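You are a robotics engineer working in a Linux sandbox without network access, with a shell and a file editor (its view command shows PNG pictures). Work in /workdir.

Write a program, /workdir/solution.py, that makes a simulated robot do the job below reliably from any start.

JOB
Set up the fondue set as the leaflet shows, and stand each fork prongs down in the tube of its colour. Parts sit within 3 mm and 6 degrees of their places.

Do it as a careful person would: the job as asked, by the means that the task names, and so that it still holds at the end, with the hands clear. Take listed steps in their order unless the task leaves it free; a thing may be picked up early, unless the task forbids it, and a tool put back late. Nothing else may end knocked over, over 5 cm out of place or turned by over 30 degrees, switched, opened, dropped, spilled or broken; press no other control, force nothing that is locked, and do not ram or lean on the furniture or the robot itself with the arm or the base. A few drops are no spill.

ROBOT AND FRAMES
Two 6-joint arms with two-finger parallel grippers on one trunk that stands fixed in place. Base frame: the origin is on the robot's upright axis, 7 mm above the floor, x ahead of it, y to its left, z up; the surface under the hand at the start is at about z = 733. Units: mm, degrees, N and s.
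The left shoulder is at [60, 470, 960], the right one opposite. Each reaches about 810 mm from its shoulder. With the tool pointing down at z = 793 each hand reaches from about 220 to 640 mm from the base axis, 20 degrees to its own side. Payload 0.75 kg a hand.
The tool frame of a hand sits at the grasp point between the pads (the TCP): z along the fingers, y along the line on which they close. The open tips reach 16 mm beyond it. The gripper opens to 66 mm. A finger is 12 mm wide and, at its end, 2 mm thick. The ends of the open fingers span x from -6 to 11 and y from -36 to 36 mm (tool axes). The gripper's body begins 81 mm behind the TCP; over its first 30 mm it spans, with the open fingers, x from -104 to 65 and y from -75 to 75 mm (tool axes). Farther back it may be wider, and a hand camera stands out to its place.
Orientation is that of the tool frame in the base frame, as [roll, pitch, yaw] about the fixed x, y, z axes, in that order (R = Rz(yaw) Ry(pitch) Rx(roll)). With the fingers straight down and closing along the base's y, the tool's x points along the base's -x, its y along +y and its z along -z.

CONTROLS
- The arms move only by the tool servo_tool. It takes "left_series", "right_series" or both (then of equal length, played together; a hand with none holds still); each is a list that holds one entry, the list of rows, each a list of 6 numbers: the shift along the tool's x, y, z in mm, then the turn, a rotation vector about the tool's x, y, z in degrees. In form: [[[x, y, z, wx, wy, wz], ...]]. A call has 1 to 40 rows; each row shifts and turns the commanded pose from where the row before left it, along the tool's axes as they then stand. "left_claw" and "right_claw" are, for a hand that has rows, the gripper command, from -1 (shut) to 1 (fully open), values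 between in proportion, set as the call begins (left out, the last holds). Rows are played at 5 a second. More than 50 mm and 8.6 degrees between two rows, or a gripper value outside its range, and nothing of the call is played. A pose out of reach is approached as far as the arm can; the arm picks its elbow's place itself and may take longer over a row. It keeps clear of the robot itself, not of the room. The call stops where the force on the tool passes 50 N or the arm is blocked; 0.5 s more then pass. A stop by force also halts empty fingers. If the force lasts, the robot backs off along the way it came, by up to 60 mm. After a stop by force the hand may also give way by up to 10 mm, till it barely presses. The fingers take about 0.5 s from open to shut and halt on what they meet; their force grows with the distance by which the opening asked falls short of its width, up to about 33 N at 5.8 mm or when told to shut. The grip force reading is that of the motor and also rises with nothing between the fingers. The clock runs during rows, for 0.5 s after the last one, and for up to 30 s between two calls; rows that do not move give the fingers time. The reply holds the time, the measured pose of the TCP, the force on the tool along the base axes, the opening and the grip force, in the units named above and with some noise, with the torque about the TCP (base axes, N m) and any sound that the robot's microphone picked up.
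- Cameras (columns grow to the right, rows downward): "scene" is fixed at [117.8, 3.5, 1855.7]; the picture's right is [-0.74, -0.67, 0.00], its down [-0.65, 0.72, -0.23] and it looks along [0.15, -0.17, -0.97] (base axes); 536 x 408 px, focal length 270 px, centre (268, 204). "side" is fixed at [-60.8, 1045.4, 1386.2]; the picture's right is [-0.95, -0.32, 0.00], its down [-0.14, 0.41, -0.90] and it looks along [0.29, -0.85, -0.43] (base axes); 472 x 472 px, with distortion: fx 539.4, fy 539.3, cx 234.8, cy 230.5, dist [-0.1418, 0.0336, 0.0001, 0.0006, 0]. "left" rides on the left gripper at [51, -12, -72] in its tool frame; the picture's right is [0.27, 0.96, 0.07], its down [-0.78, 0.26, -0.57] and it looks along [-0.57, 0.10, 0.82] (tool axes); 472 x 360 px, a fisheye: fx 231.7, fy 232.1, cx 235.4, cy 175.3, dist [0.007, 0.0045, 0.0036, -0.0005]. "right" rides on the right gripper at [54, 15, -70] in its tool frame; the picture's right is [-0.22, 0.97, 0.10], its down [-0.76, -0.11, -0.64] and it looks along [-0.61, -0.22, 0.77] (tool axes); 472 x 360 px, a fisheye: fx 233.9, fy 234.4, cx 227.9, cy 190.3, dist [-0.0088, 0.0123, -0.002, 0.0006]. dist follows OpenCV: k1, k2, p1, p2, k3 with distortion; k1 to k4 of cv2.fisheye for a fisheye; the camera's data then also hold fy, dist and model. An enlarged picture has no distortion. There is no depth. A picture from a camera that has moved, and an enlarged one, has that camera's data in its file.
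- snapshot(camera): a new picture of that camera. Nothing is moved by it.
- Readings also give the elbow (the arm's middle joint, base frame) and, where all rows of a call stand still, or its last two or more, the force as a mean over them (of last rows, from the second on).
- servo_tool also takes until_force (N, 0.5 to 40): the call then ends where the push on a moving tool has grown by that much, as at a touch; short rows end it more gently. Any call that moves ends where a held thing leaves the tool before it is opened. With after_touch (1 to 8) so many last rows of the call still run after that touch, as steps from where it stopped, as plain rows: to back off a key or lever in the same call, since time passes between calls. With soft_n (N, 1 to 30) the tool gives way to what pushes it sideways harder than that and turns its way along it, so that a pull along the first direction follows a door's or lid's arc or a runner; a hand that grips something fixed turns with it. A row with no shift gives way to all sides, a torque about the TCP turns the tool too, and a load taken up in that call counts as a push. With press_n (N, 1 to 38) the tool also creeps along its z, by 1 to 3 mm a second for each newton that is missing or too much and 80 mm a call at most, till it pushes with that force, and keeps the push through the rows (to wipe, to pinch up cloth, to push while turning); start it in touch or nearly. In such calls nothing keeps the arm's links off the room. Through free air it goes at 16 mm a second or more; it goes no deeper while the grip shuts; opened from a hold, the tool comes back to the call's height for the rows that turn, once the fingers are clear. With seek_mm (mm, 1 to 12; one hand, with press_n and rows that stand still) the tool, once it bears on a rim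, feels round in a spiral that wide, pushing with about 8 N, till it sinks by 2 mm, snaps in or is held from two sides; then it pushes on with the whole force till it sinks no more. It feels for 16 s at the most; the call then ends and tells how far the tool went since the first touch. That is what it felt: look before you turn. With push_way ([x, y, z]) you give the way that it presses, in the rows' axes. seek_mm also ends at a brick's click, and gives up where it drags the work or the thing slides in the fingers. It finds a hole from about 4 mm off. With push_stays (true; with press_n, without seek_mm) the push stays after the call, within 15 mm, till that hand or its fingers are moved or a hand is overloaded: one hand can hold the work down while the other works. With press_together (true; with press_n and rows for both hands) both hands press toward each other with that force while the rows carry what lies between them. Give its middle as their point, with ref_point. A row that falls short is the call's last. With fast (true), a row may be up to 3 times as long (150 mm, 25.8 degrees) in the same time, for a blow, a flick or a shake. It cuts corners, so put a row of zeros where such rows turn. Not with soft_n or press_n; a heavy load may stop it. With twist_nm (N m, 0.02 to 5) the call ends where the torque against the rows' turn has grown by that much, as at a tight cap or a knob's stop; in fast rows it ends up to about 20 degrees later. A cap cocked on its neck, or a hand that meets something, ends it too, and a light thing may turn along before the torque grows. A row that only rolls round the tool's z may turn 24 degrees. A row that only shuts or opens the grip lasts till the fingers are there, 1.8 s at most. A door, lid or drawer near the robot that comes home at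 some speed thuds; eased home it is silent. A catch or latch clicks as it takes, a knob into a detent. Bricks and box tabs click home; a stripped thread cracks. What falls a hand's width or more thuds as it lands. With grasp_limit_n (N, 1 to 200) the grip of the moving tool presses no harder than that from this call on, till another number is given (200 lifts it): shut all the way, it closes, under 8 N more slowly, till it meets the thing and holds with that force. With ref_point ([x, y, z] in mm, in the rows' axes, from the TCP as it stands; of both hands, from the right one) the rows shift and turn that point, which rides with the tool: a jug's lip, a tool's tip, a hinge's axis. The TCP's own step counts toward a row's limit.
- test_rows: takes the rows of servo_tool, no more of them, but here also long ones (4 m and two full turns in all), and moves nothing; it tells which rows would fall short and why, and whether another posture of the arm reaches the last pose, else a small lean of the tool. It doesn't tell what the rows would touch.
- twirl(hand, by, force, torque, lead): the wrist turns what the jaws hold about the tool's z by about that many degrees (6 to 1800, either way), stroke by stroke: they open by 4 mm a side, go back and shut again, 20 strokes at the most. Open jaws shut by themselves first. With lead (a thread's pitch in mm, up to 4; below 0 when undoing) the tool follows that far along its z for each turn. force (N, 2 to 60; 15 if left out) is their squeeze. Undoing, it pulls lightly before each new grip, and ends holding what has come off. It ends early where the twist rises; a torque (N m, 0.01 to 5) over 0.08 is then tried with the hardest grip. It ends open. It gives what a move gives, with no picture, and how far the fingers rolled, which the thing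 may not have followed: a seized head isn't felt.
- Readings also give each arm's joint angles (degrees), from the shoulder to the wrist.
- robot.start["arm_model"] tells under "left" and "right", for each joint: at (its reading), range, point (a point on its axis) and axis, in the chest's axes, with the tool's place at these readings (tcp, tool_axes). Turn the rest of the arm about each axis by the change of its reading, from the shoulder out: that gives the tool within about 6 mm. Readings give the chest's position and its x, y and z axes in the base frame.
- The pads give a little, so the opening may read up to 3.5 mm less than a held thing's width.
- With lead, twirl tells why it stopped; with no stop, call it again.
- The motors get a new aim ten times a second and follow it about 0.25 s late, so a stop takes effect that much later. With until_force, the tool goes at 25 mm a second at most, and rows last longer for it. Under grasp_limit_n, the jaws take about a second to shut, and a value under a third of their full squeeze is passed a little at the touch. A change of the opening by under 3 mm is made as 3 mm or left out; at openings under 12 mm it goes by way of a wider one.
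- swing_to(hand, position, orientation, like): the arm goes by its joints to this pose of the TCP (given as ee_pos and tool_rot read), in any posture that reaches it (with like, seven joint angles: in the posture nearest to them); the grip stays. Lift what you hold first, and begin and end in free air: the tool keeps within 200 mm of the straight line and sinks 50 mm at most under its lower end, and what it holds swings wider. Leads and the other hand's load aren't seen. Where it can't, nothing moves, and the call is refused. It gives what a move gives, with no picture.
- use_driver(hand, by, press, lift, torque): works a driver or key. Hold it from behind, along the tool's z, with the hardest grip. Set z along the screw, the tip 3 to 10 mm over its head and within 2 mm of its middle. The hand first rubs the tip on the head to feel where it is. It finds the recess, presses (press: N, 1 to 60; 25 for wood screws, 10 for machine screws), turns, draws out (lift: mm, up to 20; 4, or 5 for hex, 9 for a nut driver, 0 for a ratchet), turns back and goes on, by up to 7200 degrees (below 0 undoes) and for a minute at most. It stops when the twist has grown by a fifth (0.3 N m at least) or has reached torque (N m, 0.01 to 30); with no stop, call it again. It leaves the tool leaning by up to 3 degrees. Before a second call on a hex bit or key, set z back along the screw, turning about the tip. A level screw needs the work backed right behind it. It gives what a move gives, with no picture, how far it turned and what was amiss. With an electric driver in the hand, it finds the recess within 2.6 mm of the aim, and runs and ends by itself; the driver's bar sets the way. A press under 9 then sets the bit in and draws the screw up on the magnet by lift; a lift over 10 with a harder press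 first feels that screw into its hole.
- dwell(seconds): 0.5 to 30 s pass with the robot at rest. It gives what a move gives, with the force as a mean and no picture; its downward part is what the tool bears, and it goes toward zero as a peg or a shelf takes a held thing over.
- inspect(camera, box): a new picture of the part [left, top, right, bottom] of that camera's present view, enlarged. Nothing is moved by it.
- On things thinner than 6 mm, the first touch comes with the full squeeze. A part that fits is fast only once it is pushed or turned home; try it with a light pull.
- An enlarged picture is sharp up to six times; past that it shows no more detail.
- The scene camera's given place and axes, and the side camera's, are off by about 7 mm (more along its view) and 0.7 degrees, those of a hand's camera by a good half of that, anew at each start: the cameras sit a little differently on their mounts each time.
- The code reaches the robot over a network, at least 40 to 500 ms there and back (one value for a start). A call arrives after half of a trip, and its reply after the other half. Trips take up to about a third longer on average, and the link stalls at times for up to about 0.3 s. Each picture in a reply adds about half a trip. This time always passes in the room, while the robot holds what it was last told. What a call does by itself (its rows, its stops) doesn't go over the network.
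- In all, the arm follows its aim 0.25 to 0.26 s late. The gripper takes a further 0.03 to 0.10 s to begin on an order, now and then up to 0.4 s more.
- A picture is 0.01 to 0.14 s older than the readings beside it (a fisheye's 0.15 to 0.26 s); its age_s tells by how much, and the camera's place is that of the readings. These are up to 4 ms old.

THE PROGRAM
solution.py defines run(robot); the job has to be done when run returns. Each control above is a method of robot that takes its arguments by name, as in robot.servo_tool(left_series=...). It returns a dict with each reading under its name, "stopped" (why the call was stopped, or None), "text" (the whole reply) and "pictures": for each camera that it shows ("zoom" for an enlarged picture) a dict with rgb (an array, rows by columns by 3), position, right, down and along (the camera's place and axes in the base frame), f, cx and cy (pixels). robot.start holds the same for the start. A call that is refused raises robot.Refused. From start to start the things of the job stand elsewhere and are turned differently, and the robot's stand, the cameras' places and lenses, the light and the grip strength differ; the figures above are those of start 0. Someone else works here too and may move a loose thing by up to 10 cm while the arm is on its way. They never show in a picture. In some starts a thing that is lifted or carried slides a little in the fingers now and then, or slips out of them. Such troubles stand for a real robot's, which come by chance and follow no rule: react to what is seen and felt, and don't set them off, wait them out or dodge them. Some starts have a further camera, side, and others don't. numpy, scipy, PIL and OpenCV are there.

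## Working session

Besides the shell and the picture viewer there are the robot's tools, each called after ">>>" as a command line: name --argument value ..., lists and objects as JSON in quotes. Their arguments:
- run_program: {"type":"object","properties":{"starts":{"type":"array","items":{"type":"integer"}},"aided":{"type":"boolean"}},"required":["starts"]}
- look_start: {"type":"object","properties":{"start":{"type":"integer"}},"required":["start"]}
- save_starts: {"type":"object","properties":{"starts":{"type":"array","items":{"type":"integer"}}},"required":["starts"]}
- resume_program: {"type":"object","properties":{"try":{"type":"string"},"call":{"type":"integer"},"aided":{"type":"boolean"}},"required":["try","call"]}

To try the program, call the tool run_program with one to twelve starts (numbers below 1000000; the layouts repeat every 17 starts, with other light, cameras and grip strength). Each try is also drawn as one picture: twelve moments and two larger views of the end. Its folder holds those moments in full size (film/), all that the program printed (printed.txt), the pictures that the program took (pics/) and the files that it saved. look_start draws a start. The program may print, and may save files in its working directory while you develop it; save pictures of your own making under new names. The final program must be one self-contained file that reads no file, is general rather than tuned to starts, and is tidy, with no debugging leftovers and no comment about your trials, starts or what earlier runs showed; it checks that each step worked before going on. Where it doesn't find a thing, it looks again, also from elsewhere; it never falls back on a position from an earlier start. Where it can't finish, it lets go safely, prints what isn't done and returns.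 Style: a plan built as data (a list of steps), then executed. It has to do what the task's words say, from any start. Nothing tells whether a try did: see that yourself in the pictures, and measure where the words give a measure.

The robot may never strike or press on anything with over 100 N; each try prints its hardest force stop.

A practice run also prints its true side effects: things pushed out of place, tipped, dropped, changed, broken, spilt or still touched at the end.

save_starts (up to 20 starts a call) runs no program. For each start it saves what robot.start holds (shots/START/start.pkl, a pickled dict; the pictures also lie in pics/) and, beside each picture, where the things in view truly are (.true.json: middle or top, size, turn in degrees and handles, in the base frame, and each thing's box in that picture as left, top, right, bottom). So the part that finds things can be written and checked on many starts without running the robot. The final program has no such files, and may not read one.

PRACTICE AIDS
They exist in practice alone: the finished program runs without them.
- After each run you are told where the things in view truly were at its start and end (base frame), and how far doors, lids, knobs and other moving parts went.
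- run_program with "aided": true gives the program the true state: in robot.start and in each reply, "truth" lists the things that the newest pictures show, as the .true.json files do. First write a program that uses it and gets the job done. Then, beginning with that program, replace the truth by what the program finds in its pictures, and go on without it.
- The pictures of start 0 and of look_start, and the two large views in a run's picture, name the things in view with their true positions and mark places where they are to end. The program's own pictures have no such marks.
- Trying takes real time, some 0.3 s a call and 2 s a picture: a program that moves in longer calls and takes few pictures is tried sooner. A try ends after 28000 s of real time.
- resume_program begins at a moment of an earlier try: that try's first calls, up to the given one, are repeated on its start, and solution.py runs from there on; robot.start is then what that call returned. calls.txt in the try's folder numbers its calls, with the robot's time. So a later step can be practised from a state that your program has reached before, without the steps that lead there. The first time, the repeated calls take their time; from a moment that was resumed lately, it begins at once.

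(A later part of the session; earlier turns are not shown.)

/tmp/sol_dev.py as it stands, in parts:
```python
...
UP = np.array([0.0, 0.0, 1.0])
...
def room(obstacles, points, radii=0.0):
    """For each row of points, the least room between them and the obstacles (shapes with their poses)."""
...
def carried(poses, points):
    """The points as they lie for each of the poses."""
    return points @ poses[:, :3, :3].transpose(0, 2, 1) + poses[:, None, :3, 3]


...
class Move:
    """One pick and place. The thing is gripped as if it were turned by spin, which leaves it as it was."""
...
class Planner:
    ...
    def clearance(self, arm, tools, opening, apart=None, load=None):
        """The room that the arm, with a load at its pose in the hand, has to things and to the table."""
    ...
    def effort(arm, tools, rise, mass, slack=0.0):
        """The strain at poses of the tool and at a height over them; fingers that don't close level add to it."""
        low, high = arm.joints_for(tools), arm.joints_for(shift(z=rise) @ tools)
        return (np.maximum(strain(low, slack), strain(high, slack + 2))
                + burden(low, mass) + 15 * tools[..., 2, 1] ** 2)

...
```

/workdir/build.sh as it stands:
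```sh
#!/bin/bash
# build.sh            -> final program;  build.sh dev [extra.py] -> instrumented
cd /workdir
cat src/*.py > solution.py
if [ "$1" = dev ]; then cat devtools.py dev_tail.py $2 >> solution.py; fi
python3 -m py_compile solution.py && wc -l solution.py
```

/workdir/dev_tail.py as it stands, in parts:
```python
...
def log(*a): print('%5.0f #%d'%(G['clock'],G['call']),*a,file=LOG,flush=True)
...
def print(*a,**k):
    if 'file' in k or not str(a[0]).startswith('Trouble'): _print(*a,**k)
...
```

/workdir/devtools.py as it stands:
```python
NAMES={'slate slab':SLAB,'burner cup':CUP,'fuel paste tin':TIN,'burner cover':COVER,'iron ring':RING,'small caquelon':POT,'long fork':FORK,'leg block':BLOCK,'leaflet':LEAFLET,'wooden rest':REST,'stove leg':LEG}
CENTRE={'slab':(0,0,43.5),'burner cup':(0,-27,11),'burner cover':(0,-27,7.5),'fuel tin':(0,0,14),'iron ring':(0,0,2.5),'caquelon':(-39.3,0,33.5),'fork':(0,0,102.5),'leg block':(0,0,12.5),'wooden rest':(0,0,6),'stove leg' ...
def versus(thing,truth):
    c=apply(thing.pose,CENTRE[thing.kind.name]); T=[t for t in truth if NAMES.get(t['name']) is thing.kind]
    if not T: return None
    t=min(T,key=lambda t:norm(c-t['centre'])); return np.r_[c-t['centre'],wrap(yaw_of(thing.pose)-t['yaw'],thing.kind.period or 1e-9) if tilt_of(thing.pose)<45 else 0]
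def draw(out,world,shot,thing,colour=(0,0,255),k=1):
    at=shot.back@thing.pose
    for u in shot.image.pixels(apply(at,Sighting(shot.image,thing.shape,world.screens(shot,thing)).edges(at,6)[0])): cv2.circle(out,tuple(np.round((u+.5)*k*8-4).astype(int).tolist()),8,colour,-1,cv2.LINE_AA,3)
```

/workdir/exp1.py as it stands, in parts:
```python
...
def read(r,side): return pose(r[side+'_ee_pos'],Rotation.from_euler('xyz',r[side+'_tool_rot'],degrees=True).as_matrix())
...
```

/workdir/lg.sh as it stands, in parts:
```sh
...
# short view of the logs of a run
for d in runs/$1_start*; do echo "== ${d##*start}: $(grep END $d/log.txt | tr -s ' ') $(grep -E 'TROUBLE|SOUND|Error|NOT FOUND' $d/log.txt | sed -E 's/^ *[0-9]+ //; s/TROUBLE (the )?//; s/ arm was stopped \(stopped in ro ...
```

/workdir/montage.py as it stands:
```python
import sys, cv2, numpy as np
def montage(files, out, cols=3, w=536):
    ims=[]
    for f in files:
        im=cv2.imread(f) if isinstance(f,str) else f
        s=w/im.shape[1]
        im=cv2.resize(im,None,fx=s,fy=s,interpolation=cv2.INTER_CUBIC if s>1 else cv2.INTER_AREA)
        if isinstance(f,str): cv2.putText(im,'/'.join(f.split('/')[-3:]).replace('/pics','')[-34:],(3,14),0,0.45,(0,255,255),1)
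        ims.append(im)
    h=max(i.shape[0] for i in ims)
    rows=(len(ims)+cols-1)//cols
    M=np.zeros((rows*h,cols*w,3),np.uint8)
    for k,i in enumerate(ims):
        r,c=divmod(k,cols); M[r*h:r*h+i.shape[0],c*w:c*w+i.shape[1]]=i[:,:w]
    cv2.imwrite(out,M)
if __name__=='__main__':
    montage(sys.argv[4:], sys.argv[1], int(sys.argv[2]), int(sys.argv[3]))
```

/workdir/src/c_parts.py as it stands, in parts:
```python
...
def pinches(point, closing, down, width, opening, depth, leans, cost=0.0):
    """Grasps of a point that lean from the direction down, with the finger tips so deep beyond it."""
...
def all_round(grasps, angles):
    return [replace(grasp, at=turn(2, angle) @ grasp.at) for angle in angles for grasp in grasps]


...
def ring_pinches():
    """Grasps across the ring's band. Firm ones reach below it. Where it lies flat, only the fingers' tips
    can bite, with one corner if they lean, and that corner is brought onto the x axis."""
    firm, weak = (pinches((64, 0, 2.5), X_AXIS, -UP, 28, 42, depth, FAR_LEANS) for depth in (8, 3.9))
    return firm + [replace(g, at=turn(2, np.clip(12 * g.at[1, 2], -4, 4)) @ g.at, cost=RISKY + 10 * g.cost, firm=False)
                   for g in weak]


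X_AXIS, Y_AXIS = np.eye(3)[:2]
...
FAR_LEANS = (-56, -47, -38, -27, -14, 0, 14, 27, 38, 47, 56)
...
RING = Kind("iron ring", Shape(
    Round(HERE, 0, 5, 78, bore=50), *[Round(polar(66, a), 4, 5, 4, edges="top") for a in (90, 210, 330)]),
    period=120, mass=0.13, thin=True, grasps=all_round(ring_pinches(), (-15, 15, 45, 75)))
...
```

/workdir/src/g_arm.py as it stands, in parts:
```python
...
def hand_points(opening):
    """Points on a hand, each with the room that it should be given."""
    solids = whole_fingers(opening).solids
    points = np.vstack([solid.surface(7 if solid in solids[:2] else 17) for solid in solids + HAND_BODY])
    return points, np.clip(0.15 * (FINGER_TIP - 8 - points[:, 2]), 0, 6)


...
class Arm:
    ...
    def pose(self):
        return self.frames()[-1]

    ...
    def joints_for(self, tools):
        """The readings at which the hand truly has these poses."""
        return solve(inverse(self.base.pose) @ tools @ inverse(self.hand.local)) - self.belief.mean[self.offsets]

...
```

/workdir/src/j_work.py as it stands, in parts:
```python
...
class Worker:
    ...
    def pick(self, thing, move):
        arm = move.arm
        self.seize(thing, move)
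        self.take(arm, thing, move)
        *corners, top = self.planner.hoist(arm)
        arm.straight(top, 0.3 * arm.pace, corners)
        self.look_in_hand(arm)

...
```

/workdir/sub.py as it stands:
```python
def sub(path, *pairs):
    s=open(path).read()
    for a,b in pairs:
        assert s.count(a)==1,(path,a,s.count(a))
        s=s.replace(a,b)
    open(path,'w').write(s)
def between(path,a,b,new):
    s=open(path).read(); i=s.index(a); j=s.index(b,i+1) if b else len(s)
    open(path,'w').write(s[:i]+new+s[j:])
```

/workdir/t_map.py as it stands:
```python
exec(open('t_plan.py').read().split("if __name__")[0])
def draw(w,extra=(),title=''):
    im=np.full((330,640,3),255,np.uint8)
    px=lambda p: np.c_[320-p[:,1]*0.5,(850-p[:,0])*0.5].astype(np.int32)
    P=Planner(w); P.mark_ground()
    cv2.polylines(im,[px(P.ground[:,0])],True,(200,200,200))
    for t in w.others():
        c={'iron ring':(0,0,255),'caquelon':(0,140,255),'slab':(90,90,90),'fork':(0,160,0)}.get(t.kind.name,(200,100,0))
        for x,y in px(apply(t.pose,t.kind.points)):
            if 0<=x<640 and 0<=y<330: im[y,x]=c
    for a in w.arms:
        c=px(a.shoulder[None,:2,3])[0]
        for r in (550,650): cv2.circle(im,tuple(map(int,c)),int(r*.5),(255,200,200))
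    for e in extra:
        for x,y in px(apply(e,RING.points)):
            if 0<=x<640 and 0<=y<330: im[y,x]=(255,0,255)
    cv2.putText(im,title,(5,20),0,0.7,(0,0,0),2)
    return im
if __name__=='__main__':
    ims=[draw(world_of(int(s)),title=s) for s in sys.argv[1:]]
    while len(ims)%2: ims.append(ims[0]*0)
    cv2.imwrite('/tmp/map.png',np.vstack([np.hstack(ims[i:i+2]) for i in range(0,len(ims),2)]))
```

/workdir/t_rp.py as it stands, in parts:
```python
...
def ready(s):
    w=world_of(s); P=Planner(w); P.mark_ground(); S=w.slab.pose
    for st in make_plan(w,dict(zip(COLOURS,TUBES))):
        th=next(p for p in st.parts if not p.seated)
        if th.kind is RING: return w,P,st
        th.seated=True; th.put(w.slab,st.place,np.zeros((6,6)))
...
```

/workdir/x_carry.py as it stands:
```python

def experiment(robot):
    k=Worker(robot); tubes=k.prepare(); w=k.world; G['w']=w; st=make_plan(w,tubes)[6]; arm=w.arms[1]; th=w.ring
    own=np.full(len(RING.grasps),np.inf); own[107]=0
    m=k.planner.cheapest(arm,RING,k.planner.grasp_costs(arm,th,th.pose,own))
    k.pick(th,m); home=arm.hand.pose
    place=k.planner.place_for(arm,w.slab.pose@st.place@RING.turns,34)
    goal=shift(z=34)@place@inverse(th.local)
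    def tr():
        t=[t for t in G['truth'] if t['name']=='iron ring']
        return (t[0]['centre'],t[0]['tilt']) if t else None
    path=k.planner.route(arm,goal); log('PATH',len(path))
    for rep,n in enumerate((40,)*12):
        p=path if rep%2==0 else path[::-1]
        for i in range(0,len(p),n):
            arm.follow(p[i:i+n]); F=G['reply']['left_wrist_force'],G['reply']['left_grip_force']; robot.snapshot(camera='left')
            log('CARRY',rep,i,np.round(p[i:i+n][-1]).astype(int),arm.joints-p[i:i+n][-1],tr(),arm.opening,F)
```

>>> run_program --starts '[66,49,83,15]' --aided true

```text
start 66: the program ran to its end; ended at 196 s after 97 calls; force stops 0; side effects: none; picture: runs/048_start66/film.png
truly, at the start (base frame, mm): slate slab middle [555.0, -44.0, 776.0], turned -91.0 degrees; burner cup middle [342.0, 144.0, 743.0], turned 178.0 degrees; fuel paste tin middle [376.0, -204.0, 746.0], turned 168.0 degrees; burner cover middle [417.0, -18.0, 740.0], turned 172.0 degrees; stove leg middle [404.0, -339.0, 782.0], turned 23.0 degrees; stove leg middle [407.0, -381.0, 782.0], turned 87.0 degrees; stove leg middle [409.0, -422.0, 782.0], turned 108.0 degrees; iron ring middle [571.0, 290.0, 747.0], turned 135.0 degrees; small caquelon middle [603.0, -342.0, 766.0], turned -116.0 degrees; long fork middle [278.0, 357.0, 739.0], turned 98.0 degrees; long fork middle [430.0, 370.0, 739.0], turned 89.0 degrees; long fork middle [390.0, 303.0, 739.0], turned 100.0 degrees; long fork middle [359.0, 326.0, 739.0], turned 99.0 degrees; leg block middle [407.0, -381.0, 745.0], turned -87.0 degrees; wooden rest middle [572.0, 286.0, 738.0], turned -46.0 degrees
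truly, at the end (base frame, mm): slate slab middle [555.0, -44.0, 776.0], turned -91.0 degrees; burner cup middle [342.0, 144.0, 743.0], turned 178.0 degrees; fuel paste tin middle [376.0, -204.0, 746.0], turned 168.0 degrees; burner cover middle [417.0, -18.0, 740.0], turned 172.0 degrees; stove leg middle [404.0, -339.0, 782.0], turned 23.0 degrees; stove leg middle [407.0, -381.0, 782.0], turned 87.0 degrees; stove leg middle [409.0, -422.0, 782.0], turned 108.0 degrees; iron ring middle [563.0, 247.0, 746.0], turned -96.0 degrees; small caquelon middle [603.0, -342.0, 766.0], turned -116.0 degrees; long fork middle [278.0, 357.0, 739.0], turned 98.0 degrees; long fork middle [430.0, 370.0, 739.0], turned 89.0 degrees; long fork middle [390.0, 303.0, 739.0], turned 100.0 degrees; long fork middle [359.0, 326.0, 739.0], turned 99.0 degrees; wooden rest middle [582.0, 287.0, 738.0], turned -46.0 degrees
ach'})")
<run_path>.Trouble: the left arm was stopped (stopped in row 36 (left hand): the held thing left the tool; the commanded pose is now the measured one)

start 49: the program ran to its end; ended at 410 s after 163 calls; force stops 0; side effects: none; picture: runs/048_start49/film.png
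truly, at the start (base frame, mm): slate slab middle [555.0, -44.0, 776.0], turned -91.0 degrees; burner cup middle [342.0, 144.0, 743.0], turned 178.0 degrees; fuel paste tin middle [376.0, -204.0, 746.0], turned 168.0 degrees; burner cover middle [417.0, -18.0, 740.0], turned 172.0 degrees; stove leg middle [404.0, -339.0, 782.0], turned 23.0 degrees; stove leg middle [407.0, -381.0, 782.0], turned 87.0 degrees; stove leg middle [409.0, -422.0, 782.0], turned 108.0 degrees; iron ring middle [571.0, 290.0, 747.0], turned 135.0 degrees; small caquelon middle [603.0, -342.0, 766.0], turned -116.0 degrees; long fork middle [278.0, 357.0, 739.0], turned 98.0 degrees; long fork middle [430.0, 370.0, 739.0], turned 89.0 degrees; long fork middle [390.0, 303.0, 739.0], turned 100.0 degrees; long fork middle [359.0, 326.0, 739.0], turned 99.0 degrees; leg block middle [407.0, -381.0, 745.0], turned -87.0 degrees
truly, at the end (base frame, mm): slate slab middle [555.0, -44.0, 776.0], turned -91.0 degrees; burner cup middle [342.0, 144.0, 743.0], turned 178.0 degrees; fuel paste tin middle [376.0, -204.0, 746.0], turned 168.0 degrees; burner cover middle [417.0, -18.0, 740.0], turned 172.0 degrees; stove leg middle [404.0, -339.0, 782.0], turned 23.0 degrees; stove leg middle [407.0, -381.0, 782.0], turned 87.0 degrees; stove leg middle [409.0, -422.0, 782.0], turned 108.0 degrees; iron ring middle [522.0, 314.0, 745.0], turned -64.0 degrees; small caquelon middle [603.0, -342.0, 766.0], turned -116.0 degrees; long fork middle [278.0, 357.0, 739.0], turned 98.0 degrees; long fork middle [430.0, 370.0, 739.0], turned 89.0 degrees; long fork middle [390.0, 303.0, 739.0], turned 100.0 degrees; long fork middle [359.0, 326.0, 739.0], turned 99.0 degrees; wooden rest middle [572.0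, 286.0, 739.0], turned -46.0 degrees
each'})")
<run_path>.Trouble: the left arm was stopped (stopped in row 9 (left hand): the held thing left the tool; the commanded pose is now the measured one)

start 83: the program ran to its end; ended at 299 s after 110 calls; force stops 0; side effects: none; picture: runs/048_start83/film.png
truly, at the start (base frame, mm): slate slab middle [555.0, -43.0, 776.0], turned -91.0 degrees; burner cup middle [342.0, 144.0, 743.0], turned 178.0 degrees; fuel paste tin middle [376.0, -203.0, 746.0], turned 168.0 degrees; burner cover middle [417.0, -18.0, 740.0], turned 172.0 degrees; stove leg middle [405.0, -338.0, 782.0], turned 23.0 degrees; stove leg middle [407.0, -380.0, 782.0], turned 87.0 degrees; stove leg middle [409.0, -422.0, 782.0], turned 108.0 degrees; iron ring middle [570.0, 290.0, 747.0], turned 135.0 degrees; small caquelon middle [603.0, -341.0, 766.0], turned -116.0 degrees; long fork middle [278.0, 357.0, 739.0], turned 98.0 degrees; long fork middle [429.0, 370.0, 739.0], turned 89.0 degrees; long fork middle [390.0, 303.0, 739.0], turned 100.0 degrees; long fork middle [359.0, 326.0, 739.0], turned 99.0 degrees; leg block middle [407.0, -380.0, 745.0], turned -87.0 degrees; wooden rest middle [572.0, 286.0, 738.0], turned -46.0 degrees
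truly, at the end (base frame, mm): slate slab middle [555.0, -43.0, 776.0], turned -91.0 degrees; burner cup middle [342.0, 144.0, 743.0], turned 178.0 degrees; fuel paste tin middle [376.0, -203.0, 746.0], turned 168.0 degrees; burner cover middle [417.0, -18.0, 740.0], turned 172.0 degrees; stove leg middle [405.0, -338.0, 782.0], turned 23.0 degrees; stove leg middle [407.0, -380.0, 782.0], turned 87.0 degrees; stove leg middle [409.0, -422.0, 782.0], turned 108.0 degrees; iron ring middle [567.0, 137.0, 746.0], turned -139.0 degrees; small caquelon middle [603.0, -341.0, 766.0], turned -116.0 degrees; long fork middle [278.0, 357.0, 739.0], turned 98.0 degrees; long fork middle [429.0, 370.0, 739.0], turned 89.0 degrees; long fork middle [390.0, 303.0, 739.0], turned 100.0 degrees; long fork middle [359.0, 326.0, 739.0], turned 99.0 degrees; wooden rest middle [571.0, 289.0, 738.0], turned -48.0 degrees; leaflet middle [890.0, -22.0, 865.0], turned -82.0 degrees
ach'})")
<run_path>.Trouble: the left arm was stopped (stopped in row 11 (left hand): the held thing left the tool; the commanded pose is now the measured one)

start 15: the program ran to its end; ended at 425 s after 163 calls; force stops 0; side effects: fondue ring is still touched; picture: runs/048_start15/film.png
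truly, at the start (base frame, mm): slate slab middle [555.0, -44.0, 776.0], turned -91.0 degrees; burner cup middle [342.0, 144.0, 743.0], turned 178.0 degrees; fuel paste tin middle [376.0, -204.0, 746.0], turned 168.0 degrees; burner cover middle [417.0, -18.0, 740.0], turned 172.0 degrees; stove leg middle [404.0, -339.0, 782.0], turned 23.0 degrees; stove leg middle [407.0, -381.0, 782.0], turned 87.0 degrees; stove leg middle [409.0, -422.0, 782.0], turned 108.0 degrees; iron ring middle [571.0, 290.0, 747.0], turned 135.0 degrees; small caquelon middle [603.0, -342.0, 766.0], turned -116.0 degrees; long fork middle [278.0, 357.0, 739.0], turned 98.0 degrees; long fork middle [430.0, 370.0, 739.0], turned 89.0 degrees; long fork middle [390.0, 303.0, 739.0], turned 100.0 degrees; long fork middle [359.0, 326.0, 739.0], turned 99.0 degrees; wooden rest middle [572.0, 286.0, 738.0], turned -46.0 degrees; leg block middle [407.0, -381.0, 745.0], turned -87.0 degrees
truly, at the end (base frame, mm): slate slab middle [555.0, -44.0, 776.0], turned -91.0 degrees; burner cup middle [342.0, 144.0, 743.0], turned 178.0 degrees; fuel paste tin middle [376.0, -204.0, 746.0], turned 168.0 degrees; burner cover middle [417.0, -18.0, 740.0], turned 172.0 degrees; stove leg middle [404.0, -339.0, 782.0], turned 23.0 degrees; stove leg middle [407.0, -381.0, 782.0], turned 87.0 degrees; stove leg middle [409.0, -422.0, 782.0], turned 108.0 degrees; iron ring middle [571.0, 291.0, 787.0], turned 135.0 degrees; small caquelon middle [603.0, -342.0, 766.0], turned -116.0 degrees; long fork middle [278.0, 357.0, 739.0], turned 98.0 degrees; long fork middle [430.0, 370.0, 739.0], turned 89.0 degrees; long fork middle [390.0, 303.0, 739.0], turned 100.0 degrees; long fork middle [359.0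, 326.0, 739.0], turned 99.0 degrees; wooden rest middle [572.0, 286.0, 738.0], turned -45.0 degrees; pepper mill middle [833.0, 641.0, 822.0], turned -98.0 degrees
```

```bash
cd /workdir && for s in 66 49 83 15; do grep -E "grip 0|STOPPED|PATH|sink" runs/048_start$s/log.txt | tr -s ' ' | cut -c1-100 | tr '\n' ';'; grep CARRY runs/048_start$s/log.txt | sed -E 's/.*\], ([0-9]+)\) ([0-9.]+) .*/\1/' | tr '\n' ' '; echo; done
```

```text
 121 #73 sink [-0.6 -0.3 -1. ]; 122 #74 grip 0 -> 26.6 24.0; 126 #78 PATH 111; 195 #96 STOPPED [6.5, -7.3, -0.3] [41.6, 48.6, 0.0, 59.8, -27.7, 93.4, -37.4] 0.0;4 2 1 2 5 6 4 
 118 #78 sink [ 0.4 1.2 -0. ]; 120 #79 grip 0 -> 26.0 25.3; 124 #83 PATH 111; 409 #162 STOPPED [14.5, -8.4, 0.3] [32.2, 58.6, 0.0, 43.5, -11.6, 112.8, -11.9] 0.0;1 0 1 1 1 1 2 1 1 1 1 1 1 1 1 1 1 1 2 1 1 1 2 2 2 2 2 2 2 2 2 2 2 2 
 156 #71 sink [-0. 1.3 -0.9]; 157 #72 grip 0 -> 26.1 33.3; 162 #76 PATH 110; 298 #109 STOPPED [-2.4, 2.4, -0.7] [48.1, 38.9, 0.0, 76.8, -42.0, 65.5, -69.5] 0.0;2 1 0 2 2 3 2 4 4 4 5 5 5 4 
 120 #76 sink [-0.7 0.3 0.3]; 122 #77 grip 0 -> 26.0 32.3; 126 #81 PATH 110;0 1 0 1 1 1 1 1 0 1 1 1 1 1 1 1 1 1 2 1 1 1 1 2 2 2 2 2 2 2 1 2 2 1 2 2 
```

```bash
cd /workdir && for s in 66 49 83 15; do grep -E "CARRY [0-9]*[02468] 40 |CARRY [0-9]*[13579] 80 " runs/048_start$s/log.txt | sed -E 's/.*\(\[([0-9.]+), ([0-9.]+), ([0-9.]+)\], ([0-9]+)\) ([0-9.]+) .*/\1,\2,\3,\5/; s/\.0,/,/g' | tr '\n' ' '; echo; done; ls runs/048_start83/pics | grep left | grep png | tail -15 | tr '\n' ' '; ls runs/048_start66/pics | grep left | grep png | tr '\n' ' '; ls runs/048_start66/film
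```

```text
546,196,844,26.0 570,291,783,26.0 
548,200,847,25.9 572,293,791,25.9 547,200,845,25.9 571,293,791,25.9 548,202,847,25.9 569,294,790,25.9 546,200,845,25.9 571,295,790,25.9 547,201,845,25.9 570,294,790,25.9 547,201,846,25.9 
546,192,844,25.7 570,291,790,25.7 549,195,841,25.7 574,290,784,25.7 547,197,841,25.7 
546,194,843,25.9 568,292,790,25.9 546,195,843,25.9 569,292,788,25.9 547,195,844,25.9 569,293,788,25.9 547,195,844,25.9 569,293,787,25.7 547,195,842,25.7 569,291,789,25.7 548,196,846,25.7 571,291,787,25.7 
000_left.png 097_left.png 100_left.png 102_left.png 106_left.png 109_left.png 111_left.png 115_left.png 117_left.png 120_left.png 122_left.png 125_left.png 127_left.png 131_left.png 133_left.png 000_left.png 098_left.png 101_left.png 103_left.png 107_left.png 110_left.png 112_left.png 116_left.png 00_0s.png
01_6s.png
02_36s.png
03_54s.png
04_67s.png
05_79s.png
06_91s.png
07_98s.png
08_114s.png
09_145s.png
10_170s.png
11_196s.png
```

```bash
cd /workdir && python3 - <<'E'
import cv2
from montage import montage
fs=['048_start83/pics/097','048_start83/pics/115','048_start83/pics/131','048_start66/pics/098','048_start66/pics/116']
import glob
fs=['runs/'+f+'_left.png' for f in fs]+[sorted(glob.glob('runs/048_start15/pics/*left.png'))[1]]
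montage([(255*(cv2.imread(f)[90:300,90:390]/255.)**.6).astype('u1') for f in fs],'m.png',3,450)
E
```

```text
(no output)
```

View /workdir/m.png

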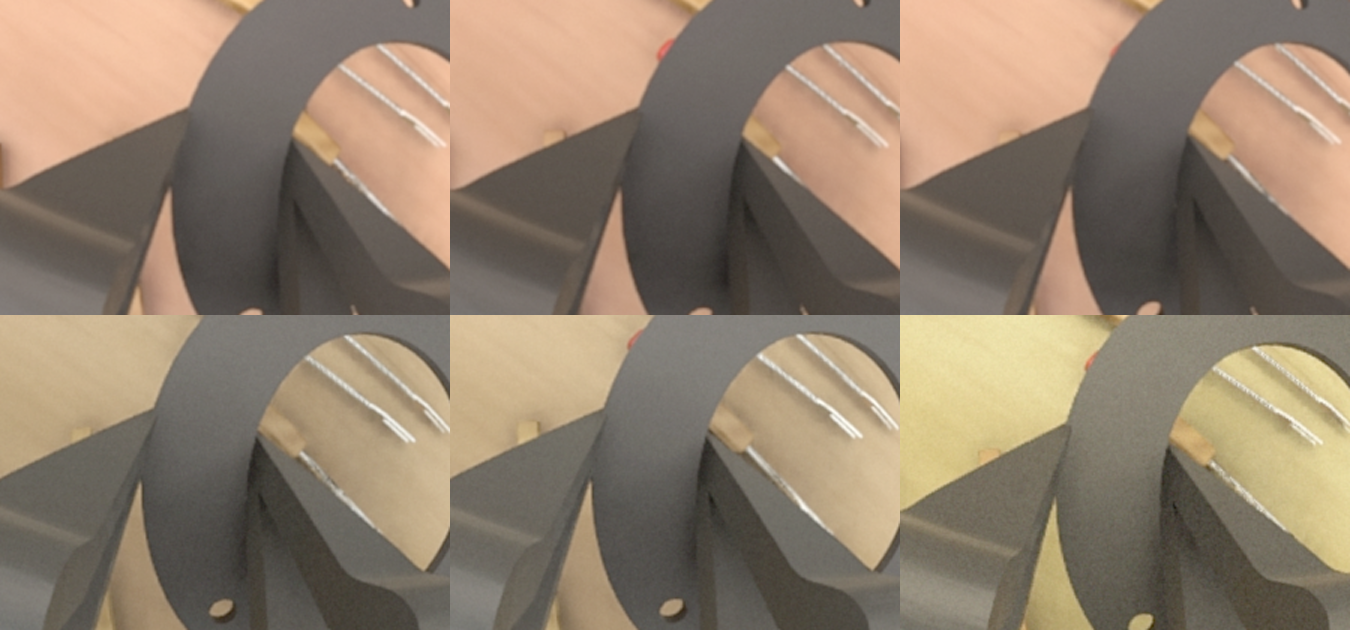

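```bash
cd /workdir && cp -r src src_bak13 && python3 - <<'E'
from sub import sub
sub('src/c_parts.py',("for depth in (8, 3.9))","for depth in (12.5, 3.9))"))
s=open('x_carry.py').read()
s=s.replace("(40,)*12","(40,)*16").replace("    k.pick(th,m)","    log('COST',m.cost); k.pick(th,m)")
open('x_carry.py','w').write(s)
E
./build.sh dev x_carry.py
```

```text
2640 solution.py
```

>>> run_program --starts '[66,49,83]' --aided true

```text
start 66: the program ran to its end; ended at 136 s after 81 calls; force stops 1, the hardest at 50 N; side effects: fondue ring is still touched; picture: runs/049_start66/film.png
truly, at the start (base frame, mm): slate slab middle [555.0, -44.0, 776.0], turned -91.0 degrees; burner cup middle [342.0, 144.0, 743.0], turned 178.0 degrees; fuel paste tin middle [376.0, -204.0, 746.0], turned 168.0 degrees; burner cover middle [417.0, -18.0, 740.0], turned 172.0 degrees; stove leg middle [404.0, -339.0, 782.0], turned 23.0 degrees; stove leg middle [407.0, -381.0, 782.0], turned 87.0 degrees; stove leg middle [409.0, -422.0, 782.0], turned 108.0 degrees; iron ring middle [571.0, 290.0, 747.0], turned 135.0 degrees; small caquelon middle [603.0, -342.0, 766.0], turned -116.0 degrees; long fork middle [278.0, 357.0, 739.0], turned 98.0 degrees; long fork middle [430.0, 370.0, 739.0], turned 89.0 degrees; long fork middle [390.0, 303.0, 739.0], turned 100.0 degrees; long fork middle [359.0, 326.0, 739.0], turned 99.0 degrees; leg block middle [407.0, -381.0, 745.0], turned -87.0 degrees; wooden rest middle [572.0, 286.0, 738.0], turned -46.0 degrees
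truly, at the end (base frame, mm): slate slab middle [555.0, -44.0, 776.0], turned -91.0 degrees; burner cup middle [342.0, 144.0, 743.0], turned 178.0 degrees; fuel paste tin middle [376.0, -204.0, 746.0], turned 168.0 degrees; burner cover middle [417.0, -18.0, 740.0], turned 172.0 degrees; stove leg middle [404.0, -339.0, 782.0], turned 23.0 degrees; stove leg middle [407.0, -381.0, 782.0], turned 87.0 degrees; stove leg middle [409.0, -422.0, 782.0], turned 108.0 degrees; iron ring middle [554.0, 16.0, 841.0], turned 146.0 degrees; small caquelon middle [603.0, -342.0, 766.0], turned -116.0 degrees; long fork middle [278.0, 357.0, 739.0], turned 98.0 degrees; long fork middle [430.0, 370.0, 739.0], turned 89.0 degrees; long fork middle [390.0, 303.0, 739.0], turned 100.0 degrees; long fork middle [359.0, 326.0, 739.0], turned 99.0 degrees; wooden rest middle [576.0, 275.0, 738.0], turned -40.0 degrees; leaflet middle [890.0, -22.0, 865.0], turned -82.0 degrees
topped in row 6 (left hand): the force on the tool passed its limit at 50 N (the readings are from after the stop); the commanded pose is now the measured one)

start 49: the program ran to its end; ended at 125 s after 82 calls; force stops 0; side effects: fondue trivet is still touched; picture: runs/049_start49/film.png
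truly, at the start (base frame, mm): slate slab middle [555.0, -44.0, 776.0], turned -91.0 degrees; burner cup middle [342.0, 144.0, 743.0], turned 178.0 degrees; fuel paste tin middle [376.0, -204.0, 746.0], turned 168.0 degrees; burner cover middle [417.0, -18.0, 740.0], turned 172.0 degrees; stove leg middle [404.0, -339.0, 782.0], turned 23.0 degrees; stove leg middle [407.0, -381.0, 782.0], turned 87.0 degrees; stove leg middle [409.0, -422.0, 782.0], turned 108.0 degrees; iron ring middle [571.0, 290.0, 747.0], turned 135.0 degrees; small caquelon middle [603.0, -342.0, 766.0], turned -116.0 degrees; long fork middle [278.0, 357.0, 739.0], turned 98.0 degrees; long fork middle [430.0, 370.0, 739.0], turned 89.0 degrees; long fork middle [390.0, 303.0, 739.0], turned 100.0 degrees; long fork middle [359.0, 326.0, 739.0], turned 99.0 degrees; leg block middle [407.0, -381.0, 745.0], turned -87.0 degrees
truly, at the end (base frame, mm): slate slab middle [555.0, -44.0, 776.0], turned -91.0 degrees; burner cup middle [342.0, 144.0, 743.0], turned 178.0 degrees; fuel paste tin middle [376.0, -204.0, 746.0], turned 168.0 degrees; burner cover middle [417.0, -18.0, 740.0], turned 172.0 degrees; stove leg middle [404.0, -339.0, 782.0], turned 23.0 degrees; stove leg middle [407.0, -381.0, 782.0], turned 87.0 degrees; stove leg middle [409.0, -422.0, 782.0], turned 108.0 degrees; iron ring middle [572.0, 289.0, 747.0], turned 134.0 degrees; small caquelon middle [603.0, -342.0, 766.0], turned -116.0 degrees; long fork middle [278.0, 357.0, 739.0], turned 98.0 degrees; long fork middle [430.0, 370.0, 739.0], turned 89.0 degrees; long fork middle [390.0, 303.0, 739.0], turned 100.0 degrees; long fork middle [359.0, 326.0, 739.0], turned 99.0 degrees; wooden rest middle [574.0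, 284.0, 738.0], turned -47.0 degrees; pepper mill middle [833.0, 641.0, 822.0], turned -98.0 degrees; leaflet middle [890.0, -22.0, 865.0], turned -82.0 degrees
n.py", line 2102, in seize
    raise Trouble(f"the fingers don't get down to the {thing.name}")
<run_path>.Trouble: the fingers don't get down to the iron ring

start 83: the program ran to its end; ended at 167 s after 77 calls; force stops 0; side effects: fondue trivet is still touched; picture: runs/049_start83/film.png
truly, at the start (base frame, mm): slate slab middle [555.0, -43.0, 776.0], turned -91.0 degrees; burner cup middle [342.0, 144.0, 743.0], turned 178.0 degrees; fuel paste tin middle [376.0, -203.0, 746.0], turned 168.0 degrees; burner cover middle [417.0, -18.0, 740.0], turned 172.0 degrees; stove leg middle [405.0, -338.0, 782.0], turned 23.0 degrees; stove leg middle [407.0, -380.0, 782.0], turned 87.0 degrees; stove leg middle [409.0, -422.0, 782.0], turned 108.0 degrees; iron ring middle [570.0, 290.0, 747.0], turned 135.0 degrees; small caquelon middle [603.0, -341.0, 766.0], turned -116.0 degrees; long fork middle [278.0, 357.0, 739.0], turned 98.0 degrees; long fork middle [429.0, 370.0, 739.0], turned 89.0 degrees; long fork middle [390.0, 303.0, 739.0], turned 100.0 degrees; long fork middle [359.0, 326.0, 739.0], turned 99.0 degrees; leg block middle [407.0, -380.0, 745.0], turned -87.0 degrees; wooden rest middle [572.0, 286.0, 738.0], turned -46.0 degrees
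truly, at the end (base frame, mm): slate slab middle [555.0, -43.0, 776.0], turned -91.0 degrees; burner cup middle [342.0, 144.0, 743.0], turned 178.0 degrees; fuel paste tin middle [376.0, -203.0, 746.0], turned 168.0 degrees; burner cover middle [417.0, -18.0, 740.0], turned 172.0 degrees; stove leg middle [405.0, -338.0, 782.0], turned 23.0 degrees; stove leg middle [407.0, -380.0, 782.0], turned 87.0 degrees; stove leg middle [409.0, -422.0, 782.0], turned 108.0 degrees; iron ring middle [572.0, 290.0, 747.0], turned 134.0 degrees; small caquelon middle [603.0, -341.0, 766.0], turned -116.0 degrees; long fork middle [278.0, 357.0, 739.0], turned 98.0 degrees; long fork middle [429.0, 370.0, 739.0], turned 89.0 degrees; long fork middle [390.0, 303.0, 739.0], turned 100.0 degrees; long fork middle [359.0, 326.0, 739.0], turned 99.0 degrees; wooden rest middle [573.0, 285.0, 738.0], turned -46.0 degrees; pepper mill middle [833.0, 641.0, 822.0], turned -98.0 degrees; leaflet middle [890.0, -22.0, 865.0], turned -82.0 degrees
n play
    raise Trouble(f"the {self.side} arm was stopped ({reply['stopped'] or 'out of reach'})")
<run_path>.Trouble: the left arm was stopped (out of reach)
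```

```bash
cd /workdir && for s in 66 49 83; do grep -E "COST|grip 0|STOPPED|PATH|sink" runs/049_start$s/log.txt | tr -s ' ' | cut -c1-100 | tr '\n' ';'; grep CARRY runs/049_start$s/log.txt | sed -E 's/.*\], ([0-9]+)\) ([0-9.]+) .*/\1/' | tr '\n' ' '; echo; done
```

```text
 98 #60 COST inf; 120 #72 sink [-1.7 1. 0.3]; 122 #73 grip 0 -> 26.3 23.8; 128 #77 PATH 19; 135 #80 STOPPED [-27.0, 13.4, -1.0] [28.6, 64.1, 0.0, 38.6, 50.9, 49.2, -64.4] 26.0;1 
 99 #66 COST inf; 125 #82 sink [-1.4 1.9 -1.8]; log('COST',m.cost); k.pick(th,m); home=arm.hand.pose;
 126 #57 COST inf; log('COST',m.cost); k.pick(th,m); home=arm.hand.pose; if arm.sink(tool(), TIPS) > 3.2:; File "solution.py", line 1286, in sink;
```

```bash
cd /workdir && sed -n '1,22p' t_rp.py | cut -c1-260; ls shots | tr '\n' ' '; cat > t_dp.py <<'E'
exec(open('t_rp.py').read().split("if __name__=='__main__':\n  ims")[0])
w,P,st=ready(15); th=w.ring; a=w.arms[1]
for depth in (8,10,11,12.5):
    g=all_round(pinches((64, 0, 2.5), X_AXIS, -UP, 28, 42, depth, FAR_LEANS),(45,))[19]
    tools=th.pose@RING.turns@g.at; pts,rad=hand_points(42)
    print(depth,P.effort(a,tools,45,.13),*P.clearance(a,tools,42,th),room([(RING.shape,th.pose)],carried(tools,pts),rad))
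E
./build.sh >/dev/null; python3 t_dp.py
```

```text
exec(open('t_map.py').read().split("if __name__=='__main__':\n    ims")[0])
np.set_printoptions(linewidth=200,precision=1,suppress=True)
def ready(s):
    w=world_of(s); P=Planner(w); P.mark_ground(); S=w.slab.pose
    for st in make_plan(w,dict(zip(COLOURS,TUBES))):
        th=next(p for p in st.parts if not p.seated)
        if th.kind is RING: return w,P,st
        th.seated=True; th.put(w.slab,st.place,np.zeros((6,6)))
if __name__=='__main__':
  ims=[]
  for s in map(int,sys.argv[1:]):
    w,P,st=ready(s); th=w.ring; own=np.array([g.cost for g in RING.grasps]); R,L=w.arms
    c=P.grasp_costs(L,th,th.pose,own)[0]
    print(s,'pick'); print(c.reshape(4,2,22)[:,0])
    print('blind',P.blindness(L,RING).reshape(4,2,22)[0,0])
    for a in w.arms: print('put',a.side,P.grasp_costs(a,th,w.slab.pose@st.place,P.blindness(a,RING),34)[0].reshape(4,2,22)[:,0].min(0))
    pl,co=P.free_places(th); pr=np.array([tilt_of(p)>2 for p in pl]); print(len(pl),pr.sum(),co[pr].min())
    ims.append(draw(w,pl[pr][::12],str(s)))
  while len(ims)%2: ims.append(ims[0]*0)
  cv2.imwrite('/tmp/map.png',np.vstack([np.hstack(ims[i:i+2]) for i in range(0,len(ims),2)]))
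0 1 10 11 12 13 14 15 16 2 3 4 5 6 7 8 9 8 [1.2 inf 3.4] [-3.2 -3.4  3.1] [6.4 6.4 6.4] [2.4 2.4 2.4]
10 [1.2 inf 3.4] [-4.8 -4.5  1.4] [4.5 4.5 4.5] [1.8 1.8 1.8]
11 [1.2 inf 3.5] [-4.7 -4.9  0.9] [3.6 3.6 3.6] [1.2 1.2 1.2]
12.5 [1.2 inf 3.5] [-3.9 -4.6  1.3] [2.1 2.1 2.1] [0.6 0.6 0.6]
```

```bash
cd /workdir && python3 - <<'E'
from sub import sub
sub('src/c_parts.py',("28, 42, depth, FAR_LEANS) for depth in (12.5, 3.9))","28, 43, depth, FAR_LEANS) for depth in (11.5, 3.9))"))
s=open('x_carry.py').read()
s=s.replace("log('COST',m.cost);","log('COST',m.cost); m=Move(0,arm,RING.grasps[107],RING.turns[k.planner.effort(arm,th.pose@RING.turns@RING.grips[107],45,.13).argsort()[1]],None); assert abs(arm.joints_for(th.pose@m.spin@m.grasp.at)[3::2].sum()+168)<15;")
open('x_carry.py','w').write(s)
E
./build.sh dev x_carry.py
```

```text
2640 solution.py
```

>>> run_program --starts '[66,49,83]' --aided true

```text
start 66: the program ran to its end; ended at 139 s after 79 calls; force stops 0; side effects: none; picture: runs/050_start66/film.png
truly, at the start (base frame, mm): slate slab middle [555.0, -44.0, 776.0], turned -91.0 degrees; burner cup middle [342.0, 144.0, 743.0], turned 178.0 degrees; fuel paste tin middle [376.0, -204.0, 746.0], turned 168.0 degrees; burner cover middle [417.0, -18.0, 740.0], turned 172.0 degrees; stove leg middle [404.0, -339.0, 782.0], turned 23.0 degrees; stove leg middle [407.0, -381.0, 782.0], turned 87.0 degrees; stove leg middle [409.0, -422.0, 782.0], turned 108.0 degrees; iron ring middle [571.0, 290.0, 747.0], turned 135.0 degrees; small caquelon middle [603.0, -342.0, 766.0], turned -116.0 degrees; long fork middle [278.0, 357.0, 739.0], turned 98.0 degrees; long fork middle [430.0, 370.0, 739.0], turned 89.0 degrees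; long fork middle [390.0, 303.0, 739.0], turned 100.0 degrees; long fork middle [359.0, 326.0, 739.0], turned 99.0 degrees; leg block middle [407.0, -381.0, 745.0], turned -87.0 degrees; wooden rest middle [572.0, 286.0, 738.0], turned -46.0 degrees
truly, at the end (base frame, mm): slate slab middle [555.0, -44.0, 776.0], turned -91.0 degrees; burner cup middle [342.0, 144.0, 743.0], turned 178.0 degrees; fuel paste tin middle [376.0, -204.0, 746.0], turned 168.0 degrees; burner cover middle [417.0, -18.0, 740.0], turned 172.0 degrees; stove leg middle [404.0, -339.0, 782.0], turned 23.0 degrees; stove leg middle [407.0, -381.0, 782.0], turned 87.0 degrees; stove leg middle [409.0, -422.0, 782.0], turned 108.0 degrees; iron ring middle [420.0, 350.0, 735.0], turned 31.0 degrees; small caquelon middle [603.0, -342.0, 766.0], turned -116.0 degrees; long fork middle [248.0, 347.0, 739.0], turned 127.0 degrees; long fork middle [257.0, 406.0, 739.0], turned 136.0 degrees; long fork middle [344.0, 288.0, 739.0], turned 134.0 degrees; long fork middle [305.0, 300.0, 739.0], turned 130.0 degrees; wooden rest middle [571.0, 285.0, 738.0], turned -46.0 degrees
ach'})")
<run_path>.Trouble: the left arm was stopped (stopped in row 39 (left hand): the held thing left the tool; the commanded pose is now the measured one)

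start 49: the program ran to its end; ended at 334 s after 140 calls; force stops 0; side effects: none; picture: runs/050_start49/film.png
truly, at the start (base frame, mm): slate slab middle [555.0, -44.0, 776.0], turned -91.0 degrees; burner cup middle [342.0, 144.0, 743.0], turned 178.0 degrees; fuel paste tin middle [376.0, -204.0, 746.0], turned 168.0 degrees; burner cover middle [417.0, -18.0, 740.0], turned 172.0 degrees; stove leg middle [404.0, -339.0, 782.0], turned 23.0 degrees; stove leg middle [407.0, -381.0, 782.0], turned 87.0 degrees; stove leg middle [409.0, -422.0, 782.0], turned 108.0 degrees; iron ring middle [571.0, 290.0, 747.0], turned 135.0 degrees; small caquelon middle [603.0, -342.0, 766.0], turned -116.0 degrees; long fork middle [278.0, 357.0, 739.0], turned 98.0 degrees; long fork middle [430.0, 370.0, 739.0], turned 89.0 degrees; long fork middle [390.0, 303.0, 739.0], turned 100.0 degrees; long fork middle [359.0, 326.0, 739.0], turned 99.0 degrees; leg block middle [407.0, -381.0, 745.0], turned -87.0 degrees
truly, at the end (base frame, mm): slate slab middle [555.0, -44.0, 776.0], turned -91.0 degrees; burner cup middle [342.0, 144.0, 743.0], turned 178.0 degrees; fuel paste tin middle [376.0, -204.0, 746.0], turned 168.0 degrees; burner cover middle [417.0, -18.0, 740.0], turned 172.0 degrees; stove leg middle [404.0, -339.0, 782.0], turned 23.0 degrees; stove leg middle [407.0, -381.0, 782.0], turned 87.0 degrees; stove leg middle [409.0, -422.0, 782.0], turned 108.0 degrees; iron ring middle [418.0, 346.0, 735.0], turned 62.0 degrees; small caquelon middle [603.0, -342.0, 766.0], turned -116.0 degrees; long fork middle [264.0, 353.0, 739.0], turned 110.0 degrees; long fork middle [301.0, 372.0, 739.0], turned 118.0 degrees; long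 fork middle [336.0, 288.0, 739.0], turned 128.0 degrees; long fork middle [310.0, 307.0, 739.0], turned 129.0 degrees; wooden rest middle [624.0, 285.0, 738.0], turned -52.0 degrees
ach'})")
<run_path>.Trouble: the left arm was stopped (stopped in row 30 (left hand): the held thing left the tool; the commanded pose is now the measured one)

start 83: the program ran to its end; ended at 461 s after 148 calls; force stops 0; side effects: none; picture: runs/050_start83/film.png
truly, at the start (base frame, mm): slate slab middle [555.0, -43.0, 776.0], turned -91.0 degrees; burner cup middle [342.0, 144.0, 743.0], turned 178.0 degrees; fuel paste tin middle [376.0, -203.0, 746.0], turned 168.0 degrees; burner cover middle [417.0, -18.0, 740.0], turned 172.0 degrees; stove leg middle [405.0, -338.0, 782.0], turned 23.0 degrees; stove leg middle [407.0, -380.0, 782.0], turned 87.0 degrees; stove leg middle [409.0, -422.0, 782.0], turned 108.0 degrees; iron ring middle [570.0, 290.0, 747.0], turned 135.0 degrees; small caquelon middle [603.0, -341.0, 766.0], turned -116.0 degrees; long fork middle [278.0, 357.0, 739.0], turned 98.0 degrees; long fork middle [429.0, 370.0, 739.0], turned 89.0 degrees; long fork middle [390.0, 303.0, 739.0], turned 100.0 degrees; long fork middle [359.0, 326.0, 739.0], turned 99.0 degrees; leg block middle [407.0, -380.0, 745.0], turned -87.0 degrees; wooden rest middle [572.0, 286.0, 738.0], turned -46.0 degrees
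truly, at the end (base frame, mm): slate slab middle [555.0, -43.0, 776.0], turned -91.0 degrees; burner cup middle [342.0, 144.0, 743.0], turned 178.0 degrees; fuel paste tin middle [376.0, -203.0, 746.0], turned 168.0 degrees; burner cover middle [417.0, -18.0, 740.0], turned 172.0 degrees; stove leg middle [405.0, -338.0, 782.0], turned 23.0 degrees; stove leg middle [407.0, -380.0, 782.0], turned 87.0 degrees; stove leg middle [409.0, -422.0, 782.0], turned 108.0 degrees; iron ring middle [513.0, 341.0, 743.0], turned -44.0 degrees; small caquelon middle [603.0, -341.0, 766.0], turned -116.0 degrees; long fork middle [278.0, 357.0, 739.0], turned 98.0 degrees; long fork middle [397.0, 368.0, 739.0], turned 107.0 degrees; long fork middle [390.0, 303.0, 739.0], turned 100.0 degrees; long fork middle [359.0, 326.0, 739.0], turned 99.0 degrees; wooden rest middle [572.0, 286.0, 739.0], turned -45.0 degrees
ach'})")
<run_path>.Trouble: the left arm was stopped (stopped in row 21 (left hand): the held thing left the tool; the commanded pose is now the measured one)
```

```bash
cd /workdir && for s in 66 49 83; do grep -E "COST|grip 0|STOPPED|PATH|sink" runs/050_start$s/log.txt | tr -s ' ' | cut -c1-100 | tr '\n' ';'; grep CARRY runs/050_start$s/log.txt | sed -E 's/.*\], ([0-9]+)\) ([0-9.]+) .*/\1/' | tr '\n' ' '; echo; done
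```

```text
 102 #60 COST 5.9946565863809065; 122 #72 sink [-1. 0.8 -0.8]; 124 #73 grip 0 -> 26.3 24.2; 128 #77 PATH 111; 138 #78 STOPPED [9.0, -1.0, 0.7] [10.3, 46.2, 0.0, 72.4, 25.3, 86.6, 47.0] 0.0;
 101 #66 COST 6.129250041973252; 120 #77 sink [-0.2 0.6 0. ]; 121 #78 grip 0 -> 26.2 25.1; 125 #82 PATH 111; 333 #139 STOPPED [0.9, 0.1, 0.1] [4.9, 40.0, 0.0, 86.2, 35.5, 71.5, 59.1] 0.0;3 2 1 4 6 7 5 4 3 4 6 7 6 4 3 5 6 7 5 5 4 5 8 23 
 129 #57 COST 6.120745082708513; 158 #69 sink [0.8 0.4 0.8]; 160 #70 grip 0 -> 25.7 32.5; 164 #74 PATH 110; 459 #147 STOPPED [16.2, -9.5, 0.5] [30.3, 61.0, 0.0, 40.6, -8.5, 115.0, -5.5] 0.0;1 1 1 1 2 2 2 2 1 3 4 4 5 3 3 6 6 6 6 6 6 6 6 6 5 6 6 6 7 7 6 
```

```bash
cd /workdir && python3 - <<'E'
from sub import sub
sub('src/c_parts.py',("28, 43, depth, FAR_LEANS) for depth in (11.5, 3.9))","28, 42, depth, FAR_LEANS) for depth in (8, 3.9))"))
s=open('x_carry.py').read()
s=s.replace("    path=k.planner.route","    arm.haste=0.5; path=k.planner.route").replace("(40,)*16","(40,)*10")
open('x_carry.py','w').write(s)
E
./build.sh dev x_carry.py
```

```text
2640 solution.py
```

>>> run_program --starts '[66,66]' --aided true

```text
start 66: the program ran to its end; ended at 267 s after 118 calls; force stops 0; side effects: none; picture: runs/051_start66/film.png
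truly, at the start (base frame, mm): slate slab middle [555.0, -44.0, 776.0], turned -91.0 degrees; burner cup middle [342.0, 144.0, 743.0], turned 178.0 degrees; fuel paste tin middle [376.0, -204.0, 746.0], turned 168.0 degrees; burner cover middle [417.0, -18.0, 740.0], turned 172.0 degrees; stove leg middle [404.0, -339.0, 782.0], turned 23.0 degrees; stove leg middle [407.0, -381.0, 782.0], turned 87.0 degrees; stove leg middle [409.0, -422.0, 782.0], turned 108.0 degrees; iron ring middle [571.0, 290.0, 747.0], turned 135.0 degrees; small caquelon middle [603.0, -342.0, 766.0], turned -116.0 degrees; long fork middle [278.0, 357.0, 739.0], turned 98.0 degrees; long fork middle [430.0, 370.0, 739.0], turned 89.0 degrees; long fork middle [390.0, 303.0, 739.0], turned 100.0 degrees; long fork middle [359.0, 326.0, 739.0], turned 99.0 degrees; leg block middle [407.0, -381.0, 745.0], turned -87.0 degrees; wooden rest middle [572.0, 286.0, 738.0], turned -46.0 degrees
truly, at the end (base frame, mm): slate slab middle [555.0, -44.0, 776.0], turned -91.0 degrees; burner cup middle [342.0, 144.0, 743.0], turned 178.0 degrees; fuel paste tin middle [376.0, -204.0, 746.0], turned 168.0 degrees; burner cover middle [417.0, -18.0, 740.0], turned 172.0 degrees; stove leg middle [404.0, -339.0, 782.0], turned 23.0 degrees; stove leg middle [407.0, -381.0, 782.0], turned 87.0 degrees; stove leg middle [409.0, -422.0, 782.0], turned 108.0 degrees; iron ring middle [525.0, 136.0, 756.0], turned -152.0 degrees; small caquelon middle [603.0, -342.0, 766.0], turned -116.0 degrees; long fork middle [278.0, 357.0, 739.0], turned 98.0 degrees; long fork middle [430.0, 370.0, 739.0], turned 89.0 degrees; long fork middle [390.0, 303.0, 739.0], turned 100.0 degrees; long fork middle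 [359.0, 326.0, 739.0], turned 99.0 degrees; wooden rest middle [572.0, 288.0, 738.0], turned -46.0 degrees; leaflet middle [890.0, -22.0, 865.0], turned -82.0 degrees
ach'})")
<run_path>.Trouble: the left arm was stopped (stopped in row 27 (left hand): the held thing left the tool; the commanded pose is now the measured one)
```

```bash
cd /workdir && cat > cy.sh <<'E'
for d in runs/$1_start*; do grep -E "grip 0|STOPPED|PATH|sink" $d/log.txt | tr -s ' ' | cut -c1-100 | tr '\n' ';'; grep CARRY $d/log.txt | sed -E 's/.*\], ([0-9]+)\) ([0-9.]+) .*/\1/' | tr '\n' ' '; echo; done
E
bash cy.sh 051
```

```text
 116 #73 sink [ 0.4 -0.1 -0.5]; 118 #74 grip 0 -> 26.3 23.9; 122 #78 PATH 220; 266 #117 STOPPED [0.3, 0.9, -0.2] [47.9, 36.5, 0.0, 80.2, -42.8, 57.7, -75.2] 0.0;3 3 2 1 1 1 1 2 2 3 3 3 4 4 3 2 
```

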